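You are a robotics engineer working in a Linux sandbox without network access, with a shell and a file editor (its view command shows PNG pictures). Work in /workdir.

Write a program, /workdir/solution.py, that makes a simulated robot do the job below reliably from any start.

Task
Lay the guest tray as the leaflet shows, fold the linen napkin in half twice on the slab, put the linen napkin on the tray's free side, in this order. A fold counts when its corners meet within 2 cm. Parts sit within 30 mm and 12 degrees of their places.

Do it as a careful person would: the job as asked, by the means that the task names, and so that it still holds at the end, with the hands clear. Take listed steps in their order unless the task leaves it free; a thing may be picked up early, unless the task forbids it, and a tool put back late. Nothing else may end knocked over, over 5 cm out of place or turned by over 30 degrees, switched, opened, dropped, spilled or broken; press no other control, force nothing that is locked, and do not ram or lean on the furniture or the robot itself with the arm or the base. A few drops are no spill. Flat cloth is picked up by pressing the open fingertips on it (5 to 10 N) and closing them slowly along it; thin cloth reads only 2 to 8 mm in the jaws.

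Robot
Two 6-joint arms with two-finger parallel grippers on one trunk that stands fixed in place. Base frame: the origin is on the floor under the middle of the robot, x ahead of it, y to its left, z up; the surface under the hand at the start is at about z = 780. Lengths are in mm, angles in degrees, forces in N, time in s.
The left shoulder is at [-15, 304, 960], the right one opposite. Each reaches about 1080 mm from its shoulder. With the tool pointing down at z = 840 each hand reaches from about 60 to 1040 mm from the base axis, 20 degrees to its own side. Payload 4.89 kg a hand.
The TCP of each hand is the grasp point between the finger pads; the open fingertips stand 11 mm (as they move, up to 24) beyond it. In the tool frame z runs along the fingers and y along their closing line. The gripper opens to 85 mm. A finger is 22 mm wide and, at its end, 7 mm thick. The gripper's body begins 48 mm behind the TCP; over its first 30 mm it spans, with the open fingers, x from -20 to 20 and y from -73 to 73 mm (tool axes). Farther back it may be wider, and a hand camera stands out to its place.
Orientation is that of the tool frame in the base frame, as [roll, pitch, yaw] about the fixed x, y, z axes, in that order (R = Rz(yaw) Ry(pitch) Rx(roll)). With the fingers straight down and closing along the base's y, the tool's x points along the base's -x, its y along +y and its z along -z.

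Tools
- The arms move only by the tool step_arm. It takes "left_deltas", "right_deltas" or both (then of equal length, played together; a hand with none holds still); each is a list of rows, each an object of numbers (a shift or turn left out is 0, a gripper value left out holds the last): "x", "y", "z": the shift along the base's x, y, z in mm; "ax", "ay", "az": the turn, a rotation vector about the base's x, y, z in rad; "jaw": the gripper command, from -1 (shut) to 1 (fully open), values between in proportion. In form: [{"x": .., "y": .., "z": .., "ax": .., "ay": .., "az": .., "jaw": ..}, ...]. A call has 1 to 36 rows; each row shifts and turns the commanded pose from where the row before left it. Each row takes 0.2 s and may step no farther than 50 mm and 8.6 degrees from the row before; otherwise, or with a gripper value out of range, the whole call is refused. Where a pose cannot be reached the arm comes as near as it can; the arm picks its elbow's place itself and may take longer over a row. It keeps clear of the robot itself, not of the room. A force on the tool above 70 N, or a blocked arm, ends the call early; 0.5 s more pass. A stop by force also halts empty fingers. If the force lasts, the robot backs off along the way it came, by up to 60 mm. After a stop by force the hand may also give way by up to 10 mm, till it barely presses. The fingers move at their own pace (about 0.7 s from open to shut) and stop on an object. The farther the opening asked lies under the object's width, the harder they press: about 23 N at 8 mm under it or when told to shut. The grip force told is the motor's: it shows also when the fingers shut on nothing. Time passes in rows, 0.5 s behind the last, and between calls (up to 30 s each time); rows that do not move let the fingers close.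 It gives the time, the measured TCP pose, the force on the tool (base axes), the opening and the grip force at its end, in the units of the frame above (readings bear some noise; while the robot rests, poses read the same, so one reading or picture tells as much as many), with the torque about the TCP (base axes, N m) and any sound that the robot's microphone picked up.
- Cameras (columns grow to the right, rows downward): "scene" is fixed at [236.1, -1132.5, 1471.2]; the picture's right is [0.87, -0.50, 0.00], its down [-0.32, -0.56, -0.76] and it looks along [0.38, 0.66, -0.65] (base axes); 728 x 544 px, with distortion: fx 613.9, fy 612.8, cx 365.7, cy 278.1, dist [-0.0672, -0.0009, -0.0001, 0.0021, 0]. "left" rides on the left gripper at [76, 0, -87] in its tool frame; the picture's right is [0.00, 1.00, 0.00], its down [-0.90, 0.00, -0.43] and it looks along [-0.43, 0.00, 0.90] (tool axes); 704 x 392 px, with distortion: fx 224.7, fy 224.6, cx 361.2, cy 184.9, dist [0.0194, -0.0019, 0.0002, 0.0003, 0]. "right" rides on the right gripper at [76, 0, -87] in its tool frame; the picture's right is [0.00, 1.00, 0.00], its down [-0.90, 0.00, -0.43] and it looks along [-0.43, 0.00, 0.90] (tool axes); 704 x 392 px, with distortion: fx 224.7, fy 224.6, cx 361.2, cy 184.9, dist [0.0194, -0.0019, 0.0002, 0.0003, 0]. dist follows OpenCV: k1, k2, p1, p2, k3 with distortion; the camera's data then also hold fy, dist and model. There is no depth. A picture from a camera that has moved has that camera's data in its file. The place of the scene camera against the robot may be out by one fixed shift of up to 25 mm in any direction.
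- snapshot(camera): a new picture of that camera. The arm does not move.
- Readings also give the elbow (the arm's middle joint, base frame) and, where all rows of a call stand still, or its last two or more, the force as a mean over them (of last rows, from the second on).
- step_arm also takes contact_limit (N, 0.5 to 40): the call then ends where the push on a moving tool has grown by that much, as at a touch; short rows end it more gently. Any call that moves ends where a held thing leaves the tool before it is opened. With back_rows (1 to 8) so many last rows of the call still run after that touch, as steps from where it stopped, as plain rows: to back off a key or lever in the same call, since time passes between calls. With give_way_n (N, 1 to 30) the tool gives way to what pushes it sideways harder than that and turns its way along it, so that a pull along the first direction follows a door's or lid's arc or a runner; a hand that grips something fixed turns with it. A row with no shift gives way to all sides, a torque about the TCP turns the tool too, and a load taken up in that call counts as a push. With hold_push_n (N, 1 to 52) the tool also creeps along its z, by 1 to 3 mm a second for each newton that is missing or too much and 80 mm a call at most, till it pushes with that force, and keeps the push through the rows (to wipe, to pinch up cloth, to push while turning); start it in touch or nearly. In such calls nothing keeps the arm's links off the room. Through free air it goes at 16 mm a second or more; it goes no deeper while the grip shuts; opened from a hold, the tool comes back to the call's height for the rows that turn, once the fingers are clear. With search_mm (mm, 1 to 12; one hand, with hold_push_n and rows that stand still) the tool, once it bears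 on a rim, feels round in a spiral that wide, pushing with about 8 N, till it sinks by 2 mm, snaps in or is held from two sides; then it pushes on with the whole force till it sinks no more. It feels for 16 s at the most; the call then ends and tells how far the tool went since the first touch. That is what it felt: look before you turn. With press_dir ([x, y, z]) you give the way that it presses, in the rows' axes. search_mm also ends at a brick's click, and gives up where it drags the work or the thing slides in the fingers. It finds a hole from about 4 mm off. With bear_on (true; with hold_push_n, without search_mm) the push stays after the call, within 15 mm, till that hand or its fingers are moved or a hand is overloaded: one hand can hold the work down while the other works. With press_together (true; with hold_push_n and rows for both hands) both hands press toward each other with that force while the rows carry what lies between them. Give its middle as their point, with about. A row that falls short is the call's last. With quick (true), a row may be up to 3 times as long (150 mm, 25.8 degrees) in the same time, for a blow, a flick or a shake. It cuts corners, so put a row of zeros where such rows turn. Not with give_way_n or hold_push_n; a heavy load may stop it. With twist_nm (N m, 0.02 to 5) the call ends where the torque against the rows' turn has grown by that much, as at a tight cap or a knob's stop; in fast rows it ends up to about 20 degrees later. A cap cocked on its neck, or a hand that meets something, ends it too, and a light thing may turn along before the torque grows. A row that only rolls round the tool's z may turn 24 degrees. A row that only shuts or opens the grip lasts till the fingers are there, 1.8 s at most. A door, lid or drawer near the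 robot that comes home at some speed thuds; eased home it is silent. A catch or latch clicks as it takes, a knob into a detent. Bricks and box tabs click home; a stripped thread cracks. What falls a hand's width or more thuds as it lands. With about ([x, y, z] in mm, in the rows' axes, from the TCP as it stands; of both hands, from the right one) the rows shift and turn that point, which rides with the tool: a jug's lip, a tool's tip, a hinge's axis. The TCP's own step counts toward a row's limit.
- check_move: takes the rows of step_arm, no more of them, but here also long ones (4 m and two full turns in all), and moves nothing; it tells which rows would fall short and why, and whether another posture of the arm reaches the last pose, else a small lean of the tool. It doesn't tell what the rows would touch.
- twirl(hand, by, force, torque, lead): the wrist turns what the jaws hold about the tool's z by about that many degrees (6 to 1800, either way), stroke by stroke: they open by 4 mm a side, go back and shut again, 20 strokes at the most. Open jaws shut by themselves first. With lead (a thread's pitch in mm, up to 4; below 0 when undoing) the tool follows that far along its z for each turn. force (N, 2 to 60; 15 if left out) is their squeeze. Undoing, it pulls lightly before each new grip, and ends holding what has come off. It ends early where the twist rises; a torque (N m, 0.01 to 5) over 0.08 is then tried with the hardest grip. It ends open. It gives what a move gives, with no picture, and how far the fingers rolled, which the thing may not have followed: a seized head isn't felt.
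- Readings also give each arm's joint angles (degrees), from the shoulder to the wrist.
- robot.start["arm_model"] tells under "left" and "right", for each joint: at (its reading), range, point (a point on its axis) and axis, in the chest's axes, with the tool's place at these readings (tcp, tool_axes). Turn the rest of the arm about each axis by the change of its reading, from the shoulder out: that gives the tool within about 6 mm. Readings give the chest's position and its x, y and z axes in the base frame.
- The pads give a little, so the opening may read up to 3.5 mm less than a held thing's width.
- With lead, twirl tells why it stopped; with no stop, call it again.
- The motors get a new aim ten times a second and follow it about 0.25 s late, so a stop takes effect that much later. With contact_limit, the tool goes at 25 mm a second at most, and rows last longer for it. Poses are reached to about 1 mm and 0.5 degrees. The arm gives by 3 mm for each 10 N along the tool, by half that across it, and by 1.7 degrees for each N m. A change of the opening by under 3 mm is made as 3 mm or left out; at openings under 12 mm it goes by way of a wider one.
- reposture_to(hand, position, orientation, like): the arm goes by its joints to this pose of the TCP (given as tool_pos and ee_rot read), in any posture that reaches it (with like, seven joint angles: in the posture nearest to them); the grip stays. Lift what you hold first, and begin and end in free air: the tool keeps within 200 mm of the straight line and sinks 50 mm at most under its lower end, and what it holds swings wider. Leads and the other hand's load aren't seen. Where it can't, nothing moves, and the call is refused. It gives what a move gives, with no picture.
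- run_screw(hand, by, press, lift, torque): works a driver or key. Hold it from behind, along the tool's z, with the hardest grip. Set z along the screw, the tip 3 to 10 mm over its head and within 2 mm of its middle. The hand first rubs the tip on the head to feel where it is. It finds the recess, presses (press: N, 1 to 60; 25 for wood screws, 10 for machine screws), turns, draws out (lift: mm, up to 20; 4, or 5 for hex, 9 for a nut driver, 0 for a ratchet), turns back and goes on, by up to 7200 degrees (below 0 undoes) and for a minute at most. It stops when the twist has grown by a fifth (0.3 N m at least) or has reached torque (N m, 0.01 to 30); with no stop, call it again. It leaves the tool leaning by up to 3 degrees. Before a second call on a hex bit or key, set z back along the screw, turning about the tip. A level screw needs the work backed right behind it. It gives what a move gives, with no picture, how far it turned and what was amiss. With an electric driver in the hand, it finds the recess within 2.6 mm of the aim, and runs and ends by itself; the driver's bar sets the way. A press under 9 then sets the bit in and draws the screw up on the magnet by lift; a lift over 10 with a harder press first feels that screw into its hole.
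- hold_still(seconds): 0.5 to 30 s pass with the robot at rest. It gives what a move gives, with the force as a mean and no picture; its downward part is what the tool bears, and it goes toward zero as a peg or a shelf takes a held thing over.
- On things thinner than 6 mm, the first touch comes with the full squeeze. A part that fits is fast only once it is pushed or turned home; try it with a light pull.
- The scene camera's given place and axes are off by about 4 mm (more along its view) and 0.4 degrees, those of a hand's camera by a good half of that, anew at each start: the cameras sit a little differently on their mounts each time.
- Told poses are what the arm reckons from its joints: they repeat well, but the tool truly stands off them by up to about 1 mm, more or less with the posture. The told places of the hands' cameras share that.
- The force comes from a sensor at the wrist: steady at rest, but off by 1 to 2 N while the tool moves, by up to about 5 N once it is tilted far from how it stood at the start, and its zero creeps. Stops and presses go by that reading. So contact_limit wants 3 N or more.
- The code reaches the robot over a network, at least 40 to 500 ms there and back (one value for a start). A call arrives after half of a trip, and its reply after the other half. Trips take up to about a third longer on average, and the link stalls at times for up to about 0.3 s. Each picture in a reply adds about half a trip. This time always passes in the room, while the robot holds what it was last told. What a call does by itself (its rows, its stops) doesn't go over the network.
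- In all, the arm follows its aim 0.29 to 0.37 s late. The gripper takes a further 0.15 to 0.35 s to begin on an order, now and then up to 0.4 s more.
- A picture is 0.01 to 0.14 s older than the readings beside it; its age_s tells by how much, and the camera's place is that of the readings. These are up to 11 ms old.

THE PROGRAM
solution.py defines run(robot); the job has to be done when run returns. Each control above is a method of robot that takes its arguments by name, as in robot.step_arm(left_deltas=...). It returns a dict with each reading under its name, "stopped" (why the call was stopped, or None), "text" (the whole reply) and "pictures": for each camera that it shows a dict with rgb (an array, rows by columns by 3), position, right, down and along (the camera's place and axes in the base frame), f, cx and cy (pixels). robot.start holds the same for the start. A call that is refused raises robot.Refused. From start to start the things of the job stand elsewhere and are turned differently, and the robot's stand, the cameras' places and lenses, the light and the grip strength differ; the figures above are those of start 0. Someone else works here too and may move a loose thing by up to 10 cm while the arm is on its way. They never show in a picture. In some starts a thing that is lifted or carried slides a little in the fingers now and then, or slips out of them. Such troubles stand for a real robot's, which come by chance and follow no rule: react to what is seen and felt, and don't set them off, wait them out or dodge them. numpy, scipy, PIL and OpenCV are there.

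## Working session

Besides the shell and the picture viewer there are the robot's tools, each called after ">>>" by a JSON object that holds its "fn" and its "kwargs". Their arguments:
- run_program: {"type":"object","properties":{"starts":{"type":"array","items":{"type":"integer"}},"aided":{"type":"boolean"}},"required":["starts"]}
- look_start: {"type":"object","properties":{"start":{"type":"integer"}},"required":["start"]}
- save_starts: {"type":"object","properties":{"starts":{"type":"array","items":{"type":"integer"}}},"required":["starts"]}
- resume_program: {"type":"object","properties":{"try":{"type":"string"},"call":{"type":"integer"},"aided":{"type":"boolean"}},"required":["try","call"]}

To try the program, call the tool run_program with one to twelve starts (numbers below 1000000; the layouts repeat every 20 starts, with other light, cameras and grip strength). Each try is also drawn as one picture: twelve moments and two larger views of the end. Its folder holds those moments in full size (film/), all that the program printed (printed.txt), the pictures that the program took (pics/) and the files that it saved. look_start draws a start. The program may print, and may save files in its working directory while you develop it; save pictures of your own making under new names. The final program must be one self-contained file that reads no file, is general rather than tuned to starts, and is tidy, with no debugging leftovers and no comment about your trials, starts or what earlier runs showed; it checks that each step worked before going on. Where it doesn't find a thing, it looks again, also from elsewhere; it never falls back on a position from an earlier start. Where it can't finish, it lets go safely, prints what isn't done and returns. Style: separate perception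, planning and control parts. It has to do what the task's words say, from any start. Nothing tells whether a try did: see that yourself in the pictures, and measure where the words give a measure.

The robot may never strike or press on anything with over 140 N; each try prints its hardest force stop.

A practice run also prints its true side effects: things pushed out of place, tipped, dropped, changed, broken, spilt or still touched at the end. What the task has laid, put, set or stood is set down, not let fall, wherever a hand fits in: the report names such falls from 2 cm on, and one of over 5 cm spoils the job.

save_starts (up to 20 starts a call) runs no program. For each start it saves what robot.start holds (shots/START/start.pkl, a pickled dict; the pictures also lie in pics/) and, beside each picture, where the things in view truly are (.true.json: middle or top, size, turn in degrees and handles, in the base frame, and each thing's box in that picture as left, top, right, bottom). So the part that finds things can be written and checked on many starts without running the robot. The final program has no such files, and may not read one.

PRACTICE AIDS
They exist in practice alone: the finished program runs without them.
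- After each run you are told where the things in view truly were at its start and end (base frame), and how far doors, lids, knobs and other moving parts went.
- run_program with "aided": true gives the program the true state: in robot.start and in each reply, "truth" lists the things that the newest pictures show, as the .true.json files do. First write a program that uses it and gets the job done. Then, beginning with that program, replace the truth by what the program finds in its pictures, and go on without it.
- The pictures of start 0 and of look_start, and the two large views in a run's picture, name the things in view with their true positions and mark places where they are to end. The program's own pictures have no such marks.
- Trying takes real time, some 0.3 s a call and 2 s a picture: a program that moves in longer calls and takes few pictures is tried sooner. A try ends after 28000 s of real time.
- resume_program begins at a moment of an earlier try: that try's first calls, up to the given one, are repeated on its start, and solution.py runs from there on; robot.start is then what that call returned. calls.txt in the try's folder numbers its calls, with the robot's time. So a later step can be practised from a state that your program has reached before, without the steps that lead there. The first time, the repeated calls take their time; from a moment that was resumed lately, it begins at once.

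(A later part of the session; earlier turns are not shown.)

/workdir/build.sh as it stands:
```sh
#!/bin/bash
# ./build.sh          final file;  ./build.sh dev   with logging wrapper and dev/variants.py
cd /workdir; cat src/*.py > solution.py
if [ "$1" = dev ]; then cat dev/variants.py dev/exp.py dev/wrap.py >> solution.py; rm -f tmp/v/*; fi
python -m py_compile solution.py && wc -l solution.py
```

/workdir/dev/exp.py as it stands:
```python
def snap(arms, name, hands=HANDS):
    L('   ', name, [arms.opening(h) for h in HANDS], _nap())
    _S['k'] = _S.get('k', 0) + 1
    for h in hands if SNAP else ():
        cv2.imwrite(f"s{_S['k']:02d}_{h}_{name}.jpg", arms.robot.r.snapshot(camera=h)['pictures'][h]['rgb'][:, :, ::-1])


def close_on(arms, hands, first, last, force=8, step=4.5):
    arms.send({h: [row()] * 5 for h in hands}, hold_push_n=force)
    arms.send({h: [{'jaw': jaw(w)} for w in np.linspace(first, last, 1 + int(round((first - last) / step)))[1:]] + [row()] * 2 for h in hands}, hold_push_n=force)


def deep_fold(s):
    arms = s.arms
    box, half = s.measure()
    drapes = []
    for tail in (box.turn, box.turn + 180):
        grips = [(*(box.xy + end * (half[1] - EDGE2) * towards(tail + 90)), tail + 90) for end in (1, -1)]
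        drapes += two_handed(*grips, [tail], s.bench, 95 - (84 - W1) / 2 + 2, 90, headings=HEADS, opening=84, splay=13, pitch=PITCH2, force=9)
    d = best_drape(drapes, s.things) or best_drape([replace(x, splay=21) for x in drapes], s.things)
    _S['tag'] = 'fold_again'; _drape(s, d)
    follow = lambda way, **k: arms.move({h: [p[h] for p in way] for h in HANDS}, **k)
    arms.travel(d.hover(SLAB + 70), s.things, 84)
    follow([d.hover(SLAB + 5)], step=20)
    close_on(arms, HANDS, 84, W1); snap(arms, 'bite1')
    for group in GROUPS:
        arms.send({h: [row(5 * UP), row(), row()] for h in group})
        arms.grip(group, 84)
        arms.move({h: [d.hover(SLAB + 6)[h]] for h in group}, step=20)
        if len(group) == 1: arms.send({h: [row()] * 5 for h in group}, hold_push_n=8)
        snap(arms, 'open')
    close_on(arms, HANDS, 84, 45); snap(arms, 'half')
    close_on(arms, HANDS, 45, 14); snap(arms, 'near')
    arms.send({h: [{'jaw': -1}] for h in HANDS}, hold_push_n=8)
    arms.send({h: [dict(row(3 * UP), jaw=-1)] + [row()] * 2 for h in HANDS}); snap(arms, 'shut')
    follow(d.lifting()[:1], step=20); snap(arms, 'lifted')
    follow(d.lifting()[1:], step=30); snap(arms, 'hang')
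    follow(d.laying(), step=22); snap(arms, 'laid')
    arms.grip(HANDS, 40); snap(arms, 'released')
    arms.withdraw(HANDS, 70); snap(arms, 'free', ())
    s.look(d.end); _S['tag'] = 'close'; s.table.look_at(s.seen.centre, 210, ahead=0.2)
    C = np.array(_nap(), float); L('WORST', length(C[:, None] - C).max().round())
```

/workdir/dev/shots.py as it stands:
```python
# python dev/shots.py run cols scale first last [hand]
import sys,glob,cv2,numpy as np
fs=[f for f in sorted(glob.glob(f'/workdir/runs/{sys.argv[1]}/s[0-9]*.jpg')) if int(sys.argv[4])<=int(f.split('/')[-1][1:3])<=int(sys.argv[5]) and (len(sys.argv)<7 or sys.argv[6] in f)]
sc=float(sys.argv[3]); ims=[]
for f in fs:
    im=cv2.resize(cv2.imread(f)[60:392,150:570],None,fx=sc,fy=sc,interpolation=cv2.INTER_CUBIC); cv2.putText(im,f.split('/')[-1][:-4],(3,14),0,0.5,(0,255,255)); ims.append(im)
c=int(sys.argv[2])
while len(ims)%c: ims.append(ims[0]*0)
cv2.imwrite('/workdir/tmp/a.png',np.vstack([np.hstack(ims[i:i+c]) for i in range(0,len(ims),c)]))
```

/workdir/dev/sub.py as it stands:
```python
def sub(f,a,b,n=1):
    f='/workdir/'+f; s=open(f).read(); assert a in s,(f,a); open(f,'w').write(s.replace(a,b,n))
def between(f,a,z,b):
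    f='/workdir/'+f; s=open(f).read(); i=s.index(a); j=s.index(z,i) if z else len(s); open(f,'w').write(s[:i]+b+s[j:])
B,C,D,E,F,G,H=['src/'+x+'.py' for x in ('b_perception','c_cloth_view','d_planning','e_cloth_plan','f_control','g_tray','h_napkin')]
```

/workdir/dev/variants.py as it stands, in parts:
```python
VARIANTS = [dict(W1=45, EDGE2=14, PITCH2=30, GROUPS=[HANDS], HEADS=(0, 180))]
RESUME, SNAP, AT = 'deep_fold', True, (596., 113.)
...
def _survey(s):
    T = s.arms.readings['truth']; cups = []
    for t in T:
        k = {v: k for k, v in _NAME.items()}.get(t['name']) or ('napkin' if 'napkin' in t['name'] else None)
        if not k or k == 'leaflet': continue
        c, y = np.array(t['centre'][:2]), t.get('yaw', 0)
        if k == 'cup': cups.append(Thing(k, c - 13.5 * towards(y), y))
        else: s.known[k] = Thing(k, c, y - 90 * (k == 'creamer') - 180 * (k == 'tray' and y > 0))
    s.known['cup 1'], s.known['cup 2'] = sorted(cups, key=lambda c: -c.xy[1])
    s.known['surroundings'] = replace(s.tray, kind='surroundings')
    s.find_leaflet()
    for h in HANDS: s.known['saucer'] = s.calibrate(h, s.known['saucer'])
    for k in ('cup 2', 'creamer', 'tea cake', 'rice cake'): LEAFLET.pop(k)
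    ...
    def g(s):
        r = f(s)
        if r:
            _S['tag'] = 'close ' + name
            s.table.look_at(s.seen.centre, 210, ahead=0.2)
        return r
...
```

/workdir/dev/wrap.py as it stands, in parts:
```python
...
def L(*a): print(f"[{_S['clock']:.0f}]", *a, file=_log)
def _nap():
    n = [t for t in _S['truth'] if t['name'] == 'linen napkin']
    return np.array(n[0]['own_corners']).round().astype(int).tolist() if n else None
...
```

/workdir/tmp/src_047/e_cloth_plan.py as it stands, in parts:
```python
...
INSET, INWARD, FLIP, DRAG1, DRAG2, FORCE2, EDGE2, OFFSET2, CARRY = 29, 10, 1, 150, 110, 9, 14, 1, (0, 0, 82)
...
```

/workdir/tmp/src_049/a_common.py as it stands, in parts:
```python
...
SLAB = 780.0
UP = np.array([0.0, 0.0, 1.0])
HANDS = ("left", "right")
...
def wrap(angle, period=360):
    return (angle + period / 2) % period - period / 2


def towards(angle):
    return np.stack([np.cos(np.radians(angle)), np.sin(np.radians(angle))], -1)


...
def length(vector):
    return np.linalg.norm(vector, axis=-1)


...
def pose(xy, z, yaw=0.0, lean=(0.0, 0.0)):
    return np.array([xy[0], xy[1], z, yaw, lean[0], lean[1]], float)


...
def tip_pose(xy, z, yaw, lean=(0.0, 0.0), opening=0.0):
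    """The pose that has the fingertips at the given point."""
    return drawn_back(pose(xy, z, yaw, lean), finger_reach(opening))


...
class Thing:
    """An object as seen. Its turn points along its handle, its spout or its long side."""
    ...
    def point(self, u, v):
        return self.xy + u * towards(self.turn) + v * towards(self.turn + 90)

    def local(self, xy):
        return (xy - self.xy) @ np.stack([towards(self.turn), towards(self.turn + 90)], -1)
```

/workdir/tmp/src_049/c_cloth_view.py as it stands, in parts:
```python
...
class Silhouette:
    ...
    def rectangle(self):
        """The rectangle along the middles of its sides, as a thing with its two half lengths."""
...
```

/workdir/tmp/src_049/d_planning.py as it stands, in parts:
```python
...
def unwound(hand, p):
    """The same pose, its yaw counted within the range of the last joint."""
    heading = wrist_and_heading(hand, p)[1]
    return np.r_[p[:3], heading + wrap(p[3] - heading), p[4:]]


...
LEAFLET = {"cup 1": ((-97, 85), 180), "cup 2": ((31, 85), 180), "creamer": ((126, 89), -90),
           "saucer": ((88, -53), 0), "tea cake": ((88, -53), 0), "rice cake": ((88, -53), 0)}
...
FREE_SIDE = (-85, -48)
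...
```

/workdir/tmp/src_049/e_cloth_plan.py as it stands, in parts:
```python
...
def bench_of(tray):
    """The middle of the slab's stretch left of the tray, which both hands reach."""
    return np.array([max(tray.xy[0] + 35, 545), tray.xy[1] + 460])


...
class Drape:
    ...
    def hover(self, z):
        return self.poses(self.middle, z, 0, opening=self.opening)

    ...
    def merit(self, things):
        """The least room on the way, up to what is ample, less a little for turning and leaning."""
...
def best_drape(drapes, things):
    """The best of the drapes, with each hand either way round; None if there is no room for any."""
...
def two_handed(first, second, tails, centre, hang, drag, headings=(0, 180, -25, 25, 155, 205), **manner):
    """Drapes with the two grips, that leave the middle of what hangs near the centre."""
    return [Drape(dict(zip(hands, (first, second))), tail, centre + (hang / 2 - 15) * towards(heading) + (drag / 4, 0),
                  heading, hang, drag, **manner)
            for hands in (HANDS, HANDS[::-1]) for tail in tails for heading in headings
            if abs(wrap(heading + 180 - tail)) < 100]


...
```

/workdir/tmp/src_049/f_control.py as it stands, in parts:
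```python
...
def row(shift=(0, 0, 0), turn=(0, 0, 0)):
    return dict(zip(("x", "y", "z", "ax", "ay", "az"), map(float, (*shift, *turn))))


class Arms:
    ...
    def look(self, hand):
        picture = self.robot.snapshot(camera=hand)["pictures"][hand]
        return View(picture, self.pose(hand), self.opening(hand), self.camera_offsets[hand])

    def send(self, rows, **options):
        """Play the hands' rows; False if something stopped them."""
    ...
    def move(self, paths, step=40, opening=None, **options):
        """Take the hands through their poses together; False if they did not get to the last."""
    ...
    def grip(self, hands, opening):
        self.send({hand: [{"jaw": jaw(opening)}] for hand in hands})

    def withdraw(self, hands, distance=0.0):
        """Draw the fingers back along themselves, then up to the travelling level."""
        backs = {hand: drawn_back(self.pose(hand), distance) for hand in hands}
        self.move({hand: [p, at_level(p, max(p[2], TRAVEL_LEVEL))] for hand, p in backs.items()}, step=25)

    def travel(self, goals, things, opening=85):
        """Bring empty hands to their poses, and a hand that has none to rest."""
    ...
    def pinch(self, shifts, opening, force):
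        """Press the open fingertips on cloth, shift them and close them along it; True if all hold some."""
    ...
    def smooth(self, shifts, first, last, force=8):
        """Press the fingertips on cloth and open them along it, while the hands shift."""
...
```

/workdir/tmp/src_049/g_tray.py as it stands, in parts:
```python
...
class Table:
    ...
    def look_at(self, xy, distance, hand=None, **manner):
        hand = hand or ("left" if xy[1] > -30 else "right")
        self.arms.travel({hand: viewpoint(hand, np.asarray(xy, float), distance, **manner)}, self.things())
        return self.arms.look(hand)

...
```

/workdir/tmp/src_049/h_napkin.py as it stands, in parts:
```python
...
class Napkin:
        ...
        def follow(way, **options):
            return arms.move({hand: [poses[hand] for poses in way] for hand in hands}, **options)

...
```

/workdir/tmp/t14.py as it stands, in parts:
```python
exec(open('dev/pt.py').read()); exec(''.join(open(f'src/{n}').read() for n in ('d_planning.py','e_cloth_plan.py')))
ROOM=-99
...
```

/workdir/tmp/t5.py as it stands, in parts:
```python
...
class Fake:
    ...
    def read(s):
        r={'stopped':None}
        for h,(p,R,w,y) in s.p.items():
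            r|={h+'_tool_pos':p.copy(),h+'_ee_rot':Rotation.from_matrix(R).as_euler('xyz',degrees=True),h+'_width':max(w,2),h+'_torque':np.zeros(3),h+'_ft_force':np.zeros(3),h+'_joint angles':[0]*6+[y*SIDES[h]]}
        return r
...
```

View /workdir/tmp/a.png

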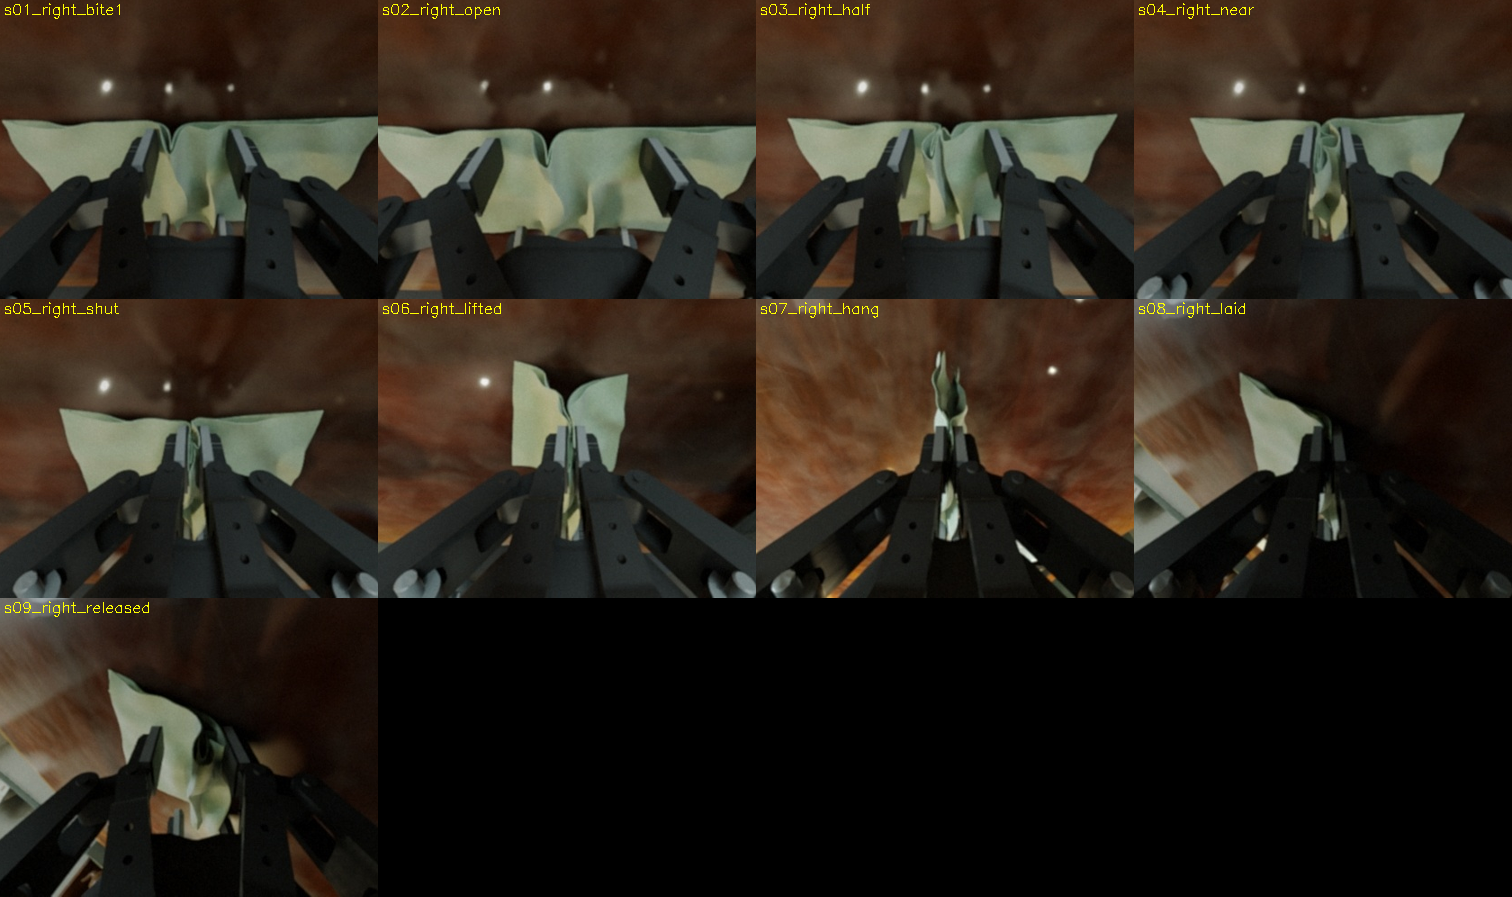

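```bash
cd /workdir
python - <<'EOF'
exec(open('/workdir/dev/sub.py').read())
X='dev/exp.py'
sub(X,"95 - (84 - W1) / 2 + 2, 90, headings=HEADS, opening=84,","137 - (sum(BITES) - NECK * (len(BITES) - 1)) / 2, 90, headings=HEADS, opening=BITES[0],")
between(X,"    arms.travel(d.hover","    arms.send({h: [{'jaw': -1}]","""    arms.travel(d.hover(SLAB + 70), s.things, BITES[0])
    follow([d.hover(SLAB + 5)], step=20)
    for i, w in enumerate(BITES):
        if i:
            arms.send({h: [row(5 * UP), row(), row()] for h in HANDS})
            arms.grip(HANDS, w)
        close_on(arms, HANDS, w, 12); snap(arms, f'bite{i}')
""")
between('dev/variants.py',"VARIANTS =","RESUME,","""VARIANTS = [dict(BITES=(40, 42, 46), NECK=12, EDGE2=14, PITCH2=30, HEADS=(0, 180))]
""")
EOF
cat > dev/zoom.py <<'EOF'
# python dev/zoom.py run hand cols first last [scale]
import sys,glob,cv2,numpy as np
fs=[f for f in sorted(glob.glob(f'/workdir/runs/{sys.argv[1]}*/s[0-9]*.jpg')) if int(sys.argv[4])<=int(f.split('/')[-1][1:3])<=int(sys.argv[5]) and sys.argv[2] in f.split('/')[-1]]
sc=float(sys.argv[6]) if len(sys.argv)>6 else 1.7; ims=[]
for f in fs:
    im=cv2.resize(cv2.imread(f)[115:325,260:465],None,fx=sc,fy=sc,interpolation=cv2.INTER_CUBIC); cv2.putText(im,f.split('/')[-1][:-4],(3,14),0,0.5,(0,255,255)); ims.append(im)
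c=int(sys.argv[3])
while len(ims)%c: ims.append(ims[0]*0)
cv2.imwrite('/workdir/tmp/a.png',np.vstack([np.hstack(ims[i:i+c]) for i in range(0,len(ims),c)]))
EOF
./build.sh dev
```

```text
1587 solution.py
```

>>> {"fn": "resume_program", "kwargs": {"try": "047_start62", "call": 83, "aided": true}}

```text
start 62: the program ran to its end; ended at 289 s after 45 calls; force stops 0; side effects: none; picture: runs/051_start62/film.png
truly, at the start (base frame, mm): guest tray middle [437.0, -347.0, 792.0], turned -90.0 degrees; teacup middle [696.0, -632.0, 811.0], turned -34.0 degrees; teacup middle [569.0, -28.0, 811.0], turned -29.0 degrees; creamer middle [690.0, -482.0, 813.0], turned -109.0 degrees; tea saucer middle [395.0, 29.0, 791.0], turned -94.0 degrees; wrapped tea cake middle [663.0, -391.0, 791.0], turned -94.0 degrees; wrapped rice cake middle [654.0, -300.0, 791.0], turned -98.0 degrees; linen napkin middle [330.0, -763.0, 796.0], its own corners [[367.0, -757.0, 781.0], [330.0, -845.0, 781.0], [382.0, -753.0, 801.0], [352.0, -623.0, 781.0]], 27% lying open; slab top [770.0, -250.0, 780.0], turned -90.0 degrees; tray's free side top [390.0, -262.0, 782.0], turned -90.0 degrees; tower post middle [530.0, -990.0, 894.0], turned -90.0 degrees
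truly, at the end (base frame, mm): guest tray middle [437.0, -347.0, 792.0], turned -90.0 degrees; teacup middle [696.0, -632.0, 811.0], turned -34.0 degrees; teacup middle [519.0, -239.0, 814.0], turned 91.0 degrees; creamer middle [690.0, -482.0, 813.0], turned -109.0 degrees; tea saucer middle [381.0, -431.0, 794.0], turned -93.0 degrees; wrapped tea cake middle [663.0, -391.0, 791.0], turned -94.0 degrees; wrapped rice cake middle [654.0, -300.0, 791.0], turned -98.0 degrees; linen napkin middle [578.0, 110.0, 782.0], its own corners [[650.0, 49.0, 783.0], [643.0, 48.0, 781.0], [634.0, 41.0, 784.0], [639.0, 41.0, 781.0]], 27% lying open; slab top [770.0, -250.0, 780.0], turned -90.0 degrees; tray's free side top [390.0, -262.0, 782.0], turned -90.0 degrees; large cup middle [589.0, 458.0, 814.0], turned 58.0 degrees
```

```bash
cd /workdir; cut -c1-230 runs/051_start62/log.txt | sed -n '5,60p'; python dev/zoom.py 051 right 4 1 8
```

```text
[230] DRAPE fold_again {'left': [543.0, 114.0, 0.0], 'right': [650.0, 114.0, 180.0]} tail 90 end [540. 113.] head 180 hang 85 room [20.  1.]
[240]       push 5 [(40.7, 7.0), (40.7, 8.1)]
[244]       push 8 [(12.0, 8.5), (11.5, 9.2)]
[244]     bite0 [12.0, 11.5] [[664, -10, 781], [665, -7, 783], [662, 238, 782], [661, 241, 781]]
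[249]       push 5 [(42.8, 8.7), (42.4, 8.2)]
[253]       push 9 [(12.0, 8.8), (12.4, 9.4)]
[253]     bite1 [12.0, 12.4] [[664, 2, 781], [665, 5, 783], [660, 227, 782], [660, 230, 781]]
[259]       push 5 [(46.4, 7.1), (46.8, 8.5)]
[263]       push 10 [(12.4, 9.4), (12.0, 8.9)]
[263]     bite2 [12.4, 12.0] [[659, 11, 781], [654, 8, 783], [659, 213, 782], [659, 215, 781]]
[266]       push 1 [(7.1, 8.5), (3.1, 7.7)]
[267]     shut [6.7, 3.1] [[657, 10, 781], [651, 7, 783], [662, 207, 782], [662, 210, 781]]
[269]     off 3.3 True {'left': [1.5, -0.5, -0.2, 0.1, 0.5, -0.1], 'right': [-2.6, -1.1, -1.6, -0.1, -0.3, 0.1]}
[269]     lifted [6.7, 3.1] [[662, 36, 781], [657, 33, 782], [667, 174, 782], [668, 177, 781]]
[273]     off 4.0 True {'left': [-3.3, -2.2, -0.4, -0.3, -0.3, 0.5], 'right': [1.6, 2.6, 0.9, 0.3, 0.1, 0.1]}
[273]     hang [6.3, 3.1] [[738, 48, 794], [724, 48, 799], [747, 43, 813], [746, 41, 807]]
[277]     laid [3.1, 3.6] [[650, 48, 783], [643, 47, 781], [634, 40, 784], [640, 40, 781]]
[280]     released [40.3, 40.3] [[650, 49, 783], [643, 48, 781], [634, 41, 784], [640, 41, 781]]
[282]     off 6.3 True {'left': [0.1, 3.3, -3.3, -0.1, 0.0, 0.4], 'right': [0.2, -4.4, -4.6, -0.5, -0.2, -0.7]}
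[282]     free [39.9, 40.3] [[650, 49, 783], [643, 48, 781], [634, 41, 784], [639, 41, 781]]
[287]   seen 4 area 0.25 True rect [577.7 112.1] 91.2 [140.  136.9] gaps [2.7 5.4 5.6 3. ] [[650, 49, 783], [643, 48, 781], [634, 41, 784], [639, 41, 781]]
[289] WORST 18.0
[289] END cpu 1
```

View /workdir/tmp/a.png

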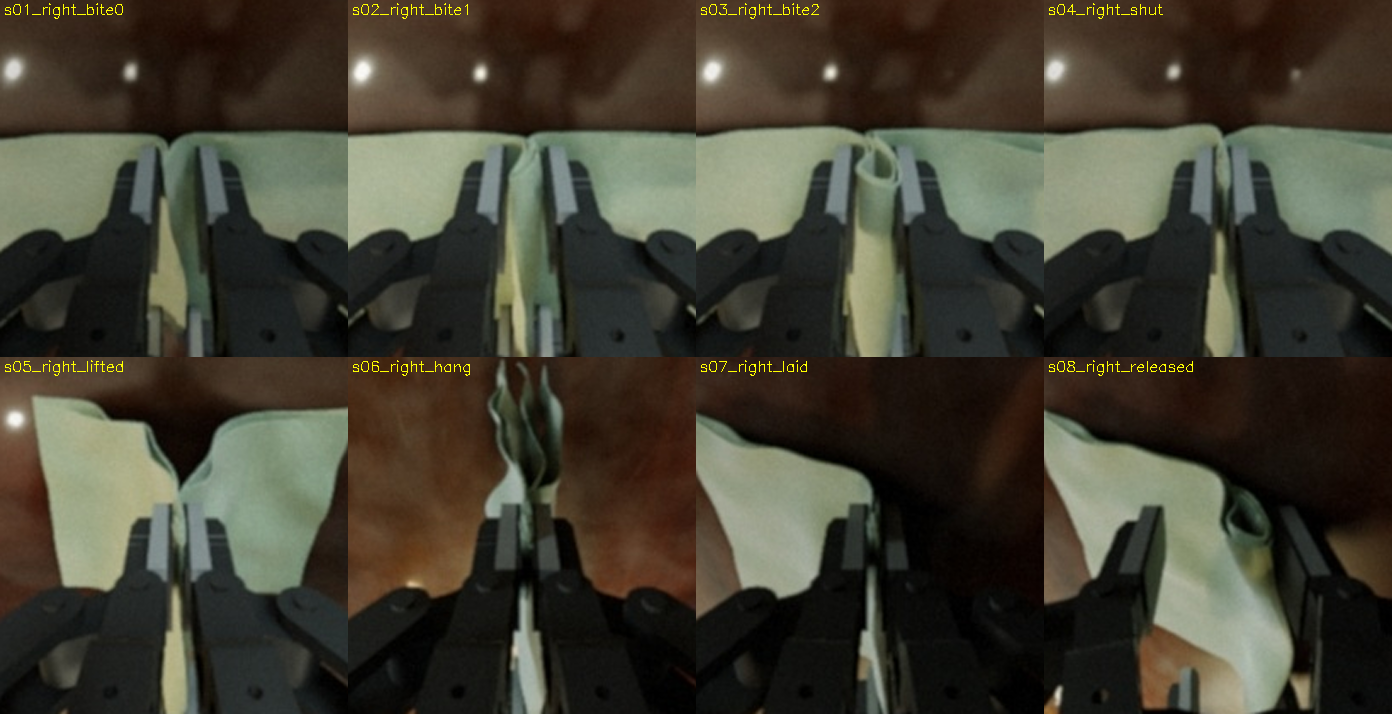

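```bash
cd /workdir
python - <<'EOF'
exec(open('/workdir/dev/sub.py').read())
X='dev/exp.py'
sub(X,"[tail], s.bench, 137","[tail], s.table.tray.point(-340, -45) - (22, 0), 137")
between(X,"    s.look(d.end);",None,"""    s.look(d.end + (0, 50)); worst()
    if SERVE: tow(s)


def worst():
    C = np.array(_nap(), float); L('WORST', length(C[:, None] - C).max().round())


def tow(s):
    arms, tray, hand = s.arms, s.table.tray, 'right'
    _S['tag'] = 'serve'
    box, half = s.seen.rectangle()
    axis = int(abs(wrap(tray.turn - box.turn, 180)) > 45)
    out = tray.turn + wrap(box.turn - tray.turn, 90)
    xy = box.xy + (half[axis] - INSET3) * towards(out)
    yaw = unwound(hand, pose(xy, SLAB, out + FLIP3))[3]
    arms.travel({hand: tip_pose(xy, SLAB + 70, yaw, opening=W3)}, s.things, W3); snap(arms, 'above', [hand])
    arms.move({hand: [tip_pose(xy, SLAB + 8, yaw, opening=W3)]}, step=20)
    arms.pinch({hand: np.zeros(2)}, W3, 8); snap(arms, 'pleat', [hand])
    yaw += wrap(tray.turn - out)
    end = FREE_SIDE[0] + half[axis] - INSET3
    at = lambda u, z: tip_pose(tray.point(u, FREE_SIDE[1]), SLAB + z, yaw, -LEAN3 * towards(tray.turn))
    u0 = tray.local(xy)[0]
    arms.move({hand: [at(u0 + 25, Z3), at(-200, Z3)]}, step=16); snap(arms, 'rim', [hand])
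    arms.move({hand: [at(-110, Z3)]}, step=16); snap(arms, 'over', [hand])
    arms.move({hand: [at(end - 25, 22), at(end, 10)]}, step=12); snap(arms, 'down', [hand])
    arms.move({hand: [tip_pose(tray.point(end, FREE_SIDE[1]), SLAB + 10, yaw)]}, step=12)
    arms.smooth({hand: np.zeros(2)}, 0, W3 + 8); snap(arms, 'unpinched', [hand])
    arms.withdraw([hand], 40)
    s.table.look_at(tray.point(*FREE_SIDE), 230, ahead=0.2); L('  free', _nap()); worst()
""")
between('dev/variants.py',"VARIANTS =","RESUME,","""VARIANTS = [dict(BITES=(40, 42), NECK=18, EDGE2=14, PITCH2=20, HEADS=(-90,), SERVE=1, INSET3=12, FLIP3=0, W3=40, Z3=38, LEAN3=20)]
""")
EOF
cat > tmp/t15.py <<'EOF'
exec(open('dev/pt.py').read()); exec(''.join(open(f'src/{n}').read() for n in ('d_planning.py','e_cloth_plan.py')))
half=np.array([137,68.])
for txy in ((400,-210),(500,-210),(603,-210),(603,-409),(400,-410),(437,-347)):
    tray=Thing('tray',np.array(txy,float),-90); things=[tray,replace(tray,kind='surroundings'),Thing('leaflet',tray.point(-100,278),-90)]+[Thing(n.rstrip(' 12'),tray.point(*uv),-90+t,783) for n,(uv,t) in LEAFLET.items()]
    B=bench_of(tray); r=[]
    for dx in (-30,0,50):
        box=Thing('n',B+(dx,0),90)
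        for splay in (13,20):
            drapes=[]
            for tail in (box.turn, box.turn + 180):
                grips = [(*(box.xy + end * (half[1] - 14) * towards(tail + 90)), tail + 90) for end in (1, -1)]
                drapes += two_handed(*grips, [tail], tray.point(-340,-45)-(22,0), 105, 90, headings=(-90,), opening=40, splay=splay, pitch=20, force=9)
            d=best_drape(drapes,things); r.append((round(d.merit(things)[0]),{h:round(g[2]) for h,g in d.grips.items()}) if d else None)
    print(txy,r)
EOF
python tmp/t15.py; ./build.sh dev
```

```text
(400, -210) [(16, {'left': 0, 'right': 180}), (20, {'right': 0, 'left': 0}), (19, {'left': 0, 'right': 180}), (20, {'right': 0, 'left': 0}), (6, {'left': 0, 'right': 180}), (20, {'right': 0, 'left': 0})]
(500, -210) [(13, {'left': 0, 'right': 180}), (20, {'right': 0, 'left': 0}), (13, {'left': 0, 'right': 180}), (20, {'right': 0, 'left': 0}), (6, {'left': 0, 'right': 180}), (20, {'left': 0, 'right': 180})]
(603, -210) [(5, {'left': 0, 'right': 180}), (14, {'left': 0, 'right': 180}), None, (20, {'right': 0, 'left': 0}), None, (20, {'right': 0, 'left': 0})]
(603, -409) [(12, {'right': 0, 'left': -180}), (12, {'left': 0, 'right': 0}), (12, {'right': 0, 'left': -180}), (12, {'left': 0, 'right': 0}), (12, {'right': 0, 'left': -180}), (12, {'right': 0, 'left': 0})]
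(400, -410) [(12, {'right': 0, 'left': -180}), (12, {'left': 0, 'right': 0}), (12, {'right': 0, 'left': -180}), (12, {'left': 0, 'right': 0}), (12, {'right': 0, 'left': -180}), (12, {'left': 0, 'right': 0})]
(437, -347) [(10, {'right': 0, 'left': -180}), (20, {'right': 0, 'left': 0}), (12, {'left': 0, 'right': 180}), (20, {'right': 0, 'left': 0}), (12, {'left': 0, 'right': 180}), (20, {'right': 0, 'left': 0})]
1615 solution.py
```

```bash
cd /workdir && sed -i 's/FLIP3=0/FLIP3=180/' dev/variants.py && ./build.sh dev
```

```text
1615 solution.py
```

>>> {"fn": "resume_program", "kwargs": {"try": "047_start62", "call": 83, "aided": true}}

```text
start 62: the program ran to its end; ended at 317 s after 57 calls; force stops 0; side effects: none; picture: runs/052_start62/film.png
truly, at the start (base frame, mm): guest tray middle [437.0, -347.0, 792.0], turned -90.0 degrees; teacup middle [696.0, -632.0, 811.0], turned -34.0 degrees; teacup middle [569.0, -28.0, 811.0], turned -29.0 degrees; creamer middle [690.0, -482.0, 813.0], turned -109.0 degrees; tea saucer middle [395.0, 29.0, 791.0], turned -94.0 degrees; wrapped tea cake middle [663.0, -391.0, 791.0], turned -94.0 degrees; wrapped rice cake middle [654.0, -300.0, 791.0], turned -98.0 degrees; linen napkin middle [330.0, -763.0, 796.0], its own corners [[367.0, -757.0, 781.0], [330.0, -845.0, 781.0], [382.0, -753.0, 801.0], [352.0, -623.0, 781.0]], 27% lying open; slab top [770.0, -250.0, 780.0], turned -90.0 degrees; tray's free side top [390.0, -262.0, 782.0], turned -90.0 degrees; tower post middle [530.0, -990.0, 894.0], turned -90.0 degrees
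truly, at the end (base frame, mm): guest tray middle [437.0, -347.0, 792.0], turned -90.0 degrees; teacup middle [696.0, -632.0, 811.0], turned -34.0 degrees; teacup middle [519.0, -239.0, 814.0], turned 91.0 degrees; creamer middle [690.0, -482.0, 813.0], turned -109.0 degrees; tea saucer middle [381.0, -431.0, 794.0], turned -93.0 degrees; wrapped tea cake middle [663.0, -391.0, 791.0], turned -94.0 degrees; wrapped rice cake middle [654.0, -300.0, 791.0], turned -98.0 degrees; linen napkin middle [381.0, -256.0, 792.0], its own corners [[424.0, -174.0, 785.0], [430.0, -191.0, 784.0], [465.0, -237.0, 784.0], [422.0, -174.0, 786.0]], 23% lying open; slab top [770.0, -250.0, 780.0], turned -90.0 degrees; tray's free side top [390.0, -262.0, 782.0], turned -90.0 degrees; large cup middle [589.0, 458.0, 814.0], turned 58.0 degrees; leaflet middle [874.0, -268.0, 913.0], turned -95.0 degrees
```

```bash
cd /workdir; cut -c1-200 runs/052_start62/log.txt | sed -n '5,60p' | grep -v '   push'; python dev/shots.py 052_start62 4 0.9 2 16 right
```

```text
[230] DRAPE fold_again {'left': [543.0, 114.0, 0.0], 'right': [650.0, 114.0, 180.0]} tail 90 end [392.5 -44.5] head -90 hang 105 room [ 15.  -10.1]
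[243]     bite0 [12.0, 12.0] [[664, -10, 781], [665, -7, 783], [664, 235, 782], [664, 238, 781]]
[257]     bite1 [12.4, 12.0] [[665, 0, 781], [664, 2, 782], [663, 227, 782], [661, 232, 781]]
[264]     shut [4.0, 3.1] [[662, 1, 781], [663, 7, 783], [662, 221, 781], [658, 231, 781]]
[266]     lifted [4.0, 3.1] [[662, 26, 781], [662, 33, 782], [662, 195, 782], [658, 205, 781]]
[270]     hang [4.0, 3.1] [[454, 174, 800], [459, 162, 815], [460, 182, 819], [453, 179, 801]]
[274]     laid [4.0, 3.1] [[454, 78, 783], [461, 61, 781], [459, 63, 785], [452, 80, 783]]
[276]     released [39.9, 40.3] [[453, 78, 783], [461, 61, 781], [459, 62, 785], [452, 79, 783]]
[278]     free [39.9, 39.9] [[453, 78, 783], [461, 61, 781], [459, 62, 785], [452, 79, 783]]
[284]   seen 4 area 0.25 True rect [392.1   0.1] 91.9 [143.1 135.7] gaps [5.9 7.1 0.8 5.1] [[453, 78, 783], [461, 61, 781], [459, 62, 785], [452, 79, 783]]
[284] WORST 20.0
[288]     above [39.9, 40.3] [[453, 78, 783], [461, 61, 781], [459, 62, 785], [452, 79, 783]]
[296]   pinch [6.7] [[450, 83, 783], [458, 66, 781], [463, 42, 789], [448, 83, 783]]
[296]     pleat [39.9, 6.7] [[450, 83, 783], [458, 66, 781], [463, 42, 789], [448, 83, 783]]
[299]     rim [39.9, 2.1] [[453, -12, 783], [459, -30, 781], [469, -82, 781], [452, -13, 784]]
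[301]     over [39.9, 2.1] [[436, -90, 786], [441, -111, 783], [466, -152, 804], [433, -89, 786]]
[304]     down [39.9, 2.1] [[425, -167, 793], [433, -183, 784], [464, -232, 784], [424, -167, 794]]
[311]     unpinched [39.9, 48.7] [[422, -175, 786], [429, -192, 784], [464, -237, 786], [421, -175, 786]]
[313]     off 3.0 True {'right': [-1.1, -0.2, -2.8, -0.0, 0.0, -0.6]}
[317]   free [[424, -174, 785], [430, -191, 784], [465, -237, 784], [422, -174, 786]]
[317] WORST 76.0
[317] END cpu 1
```

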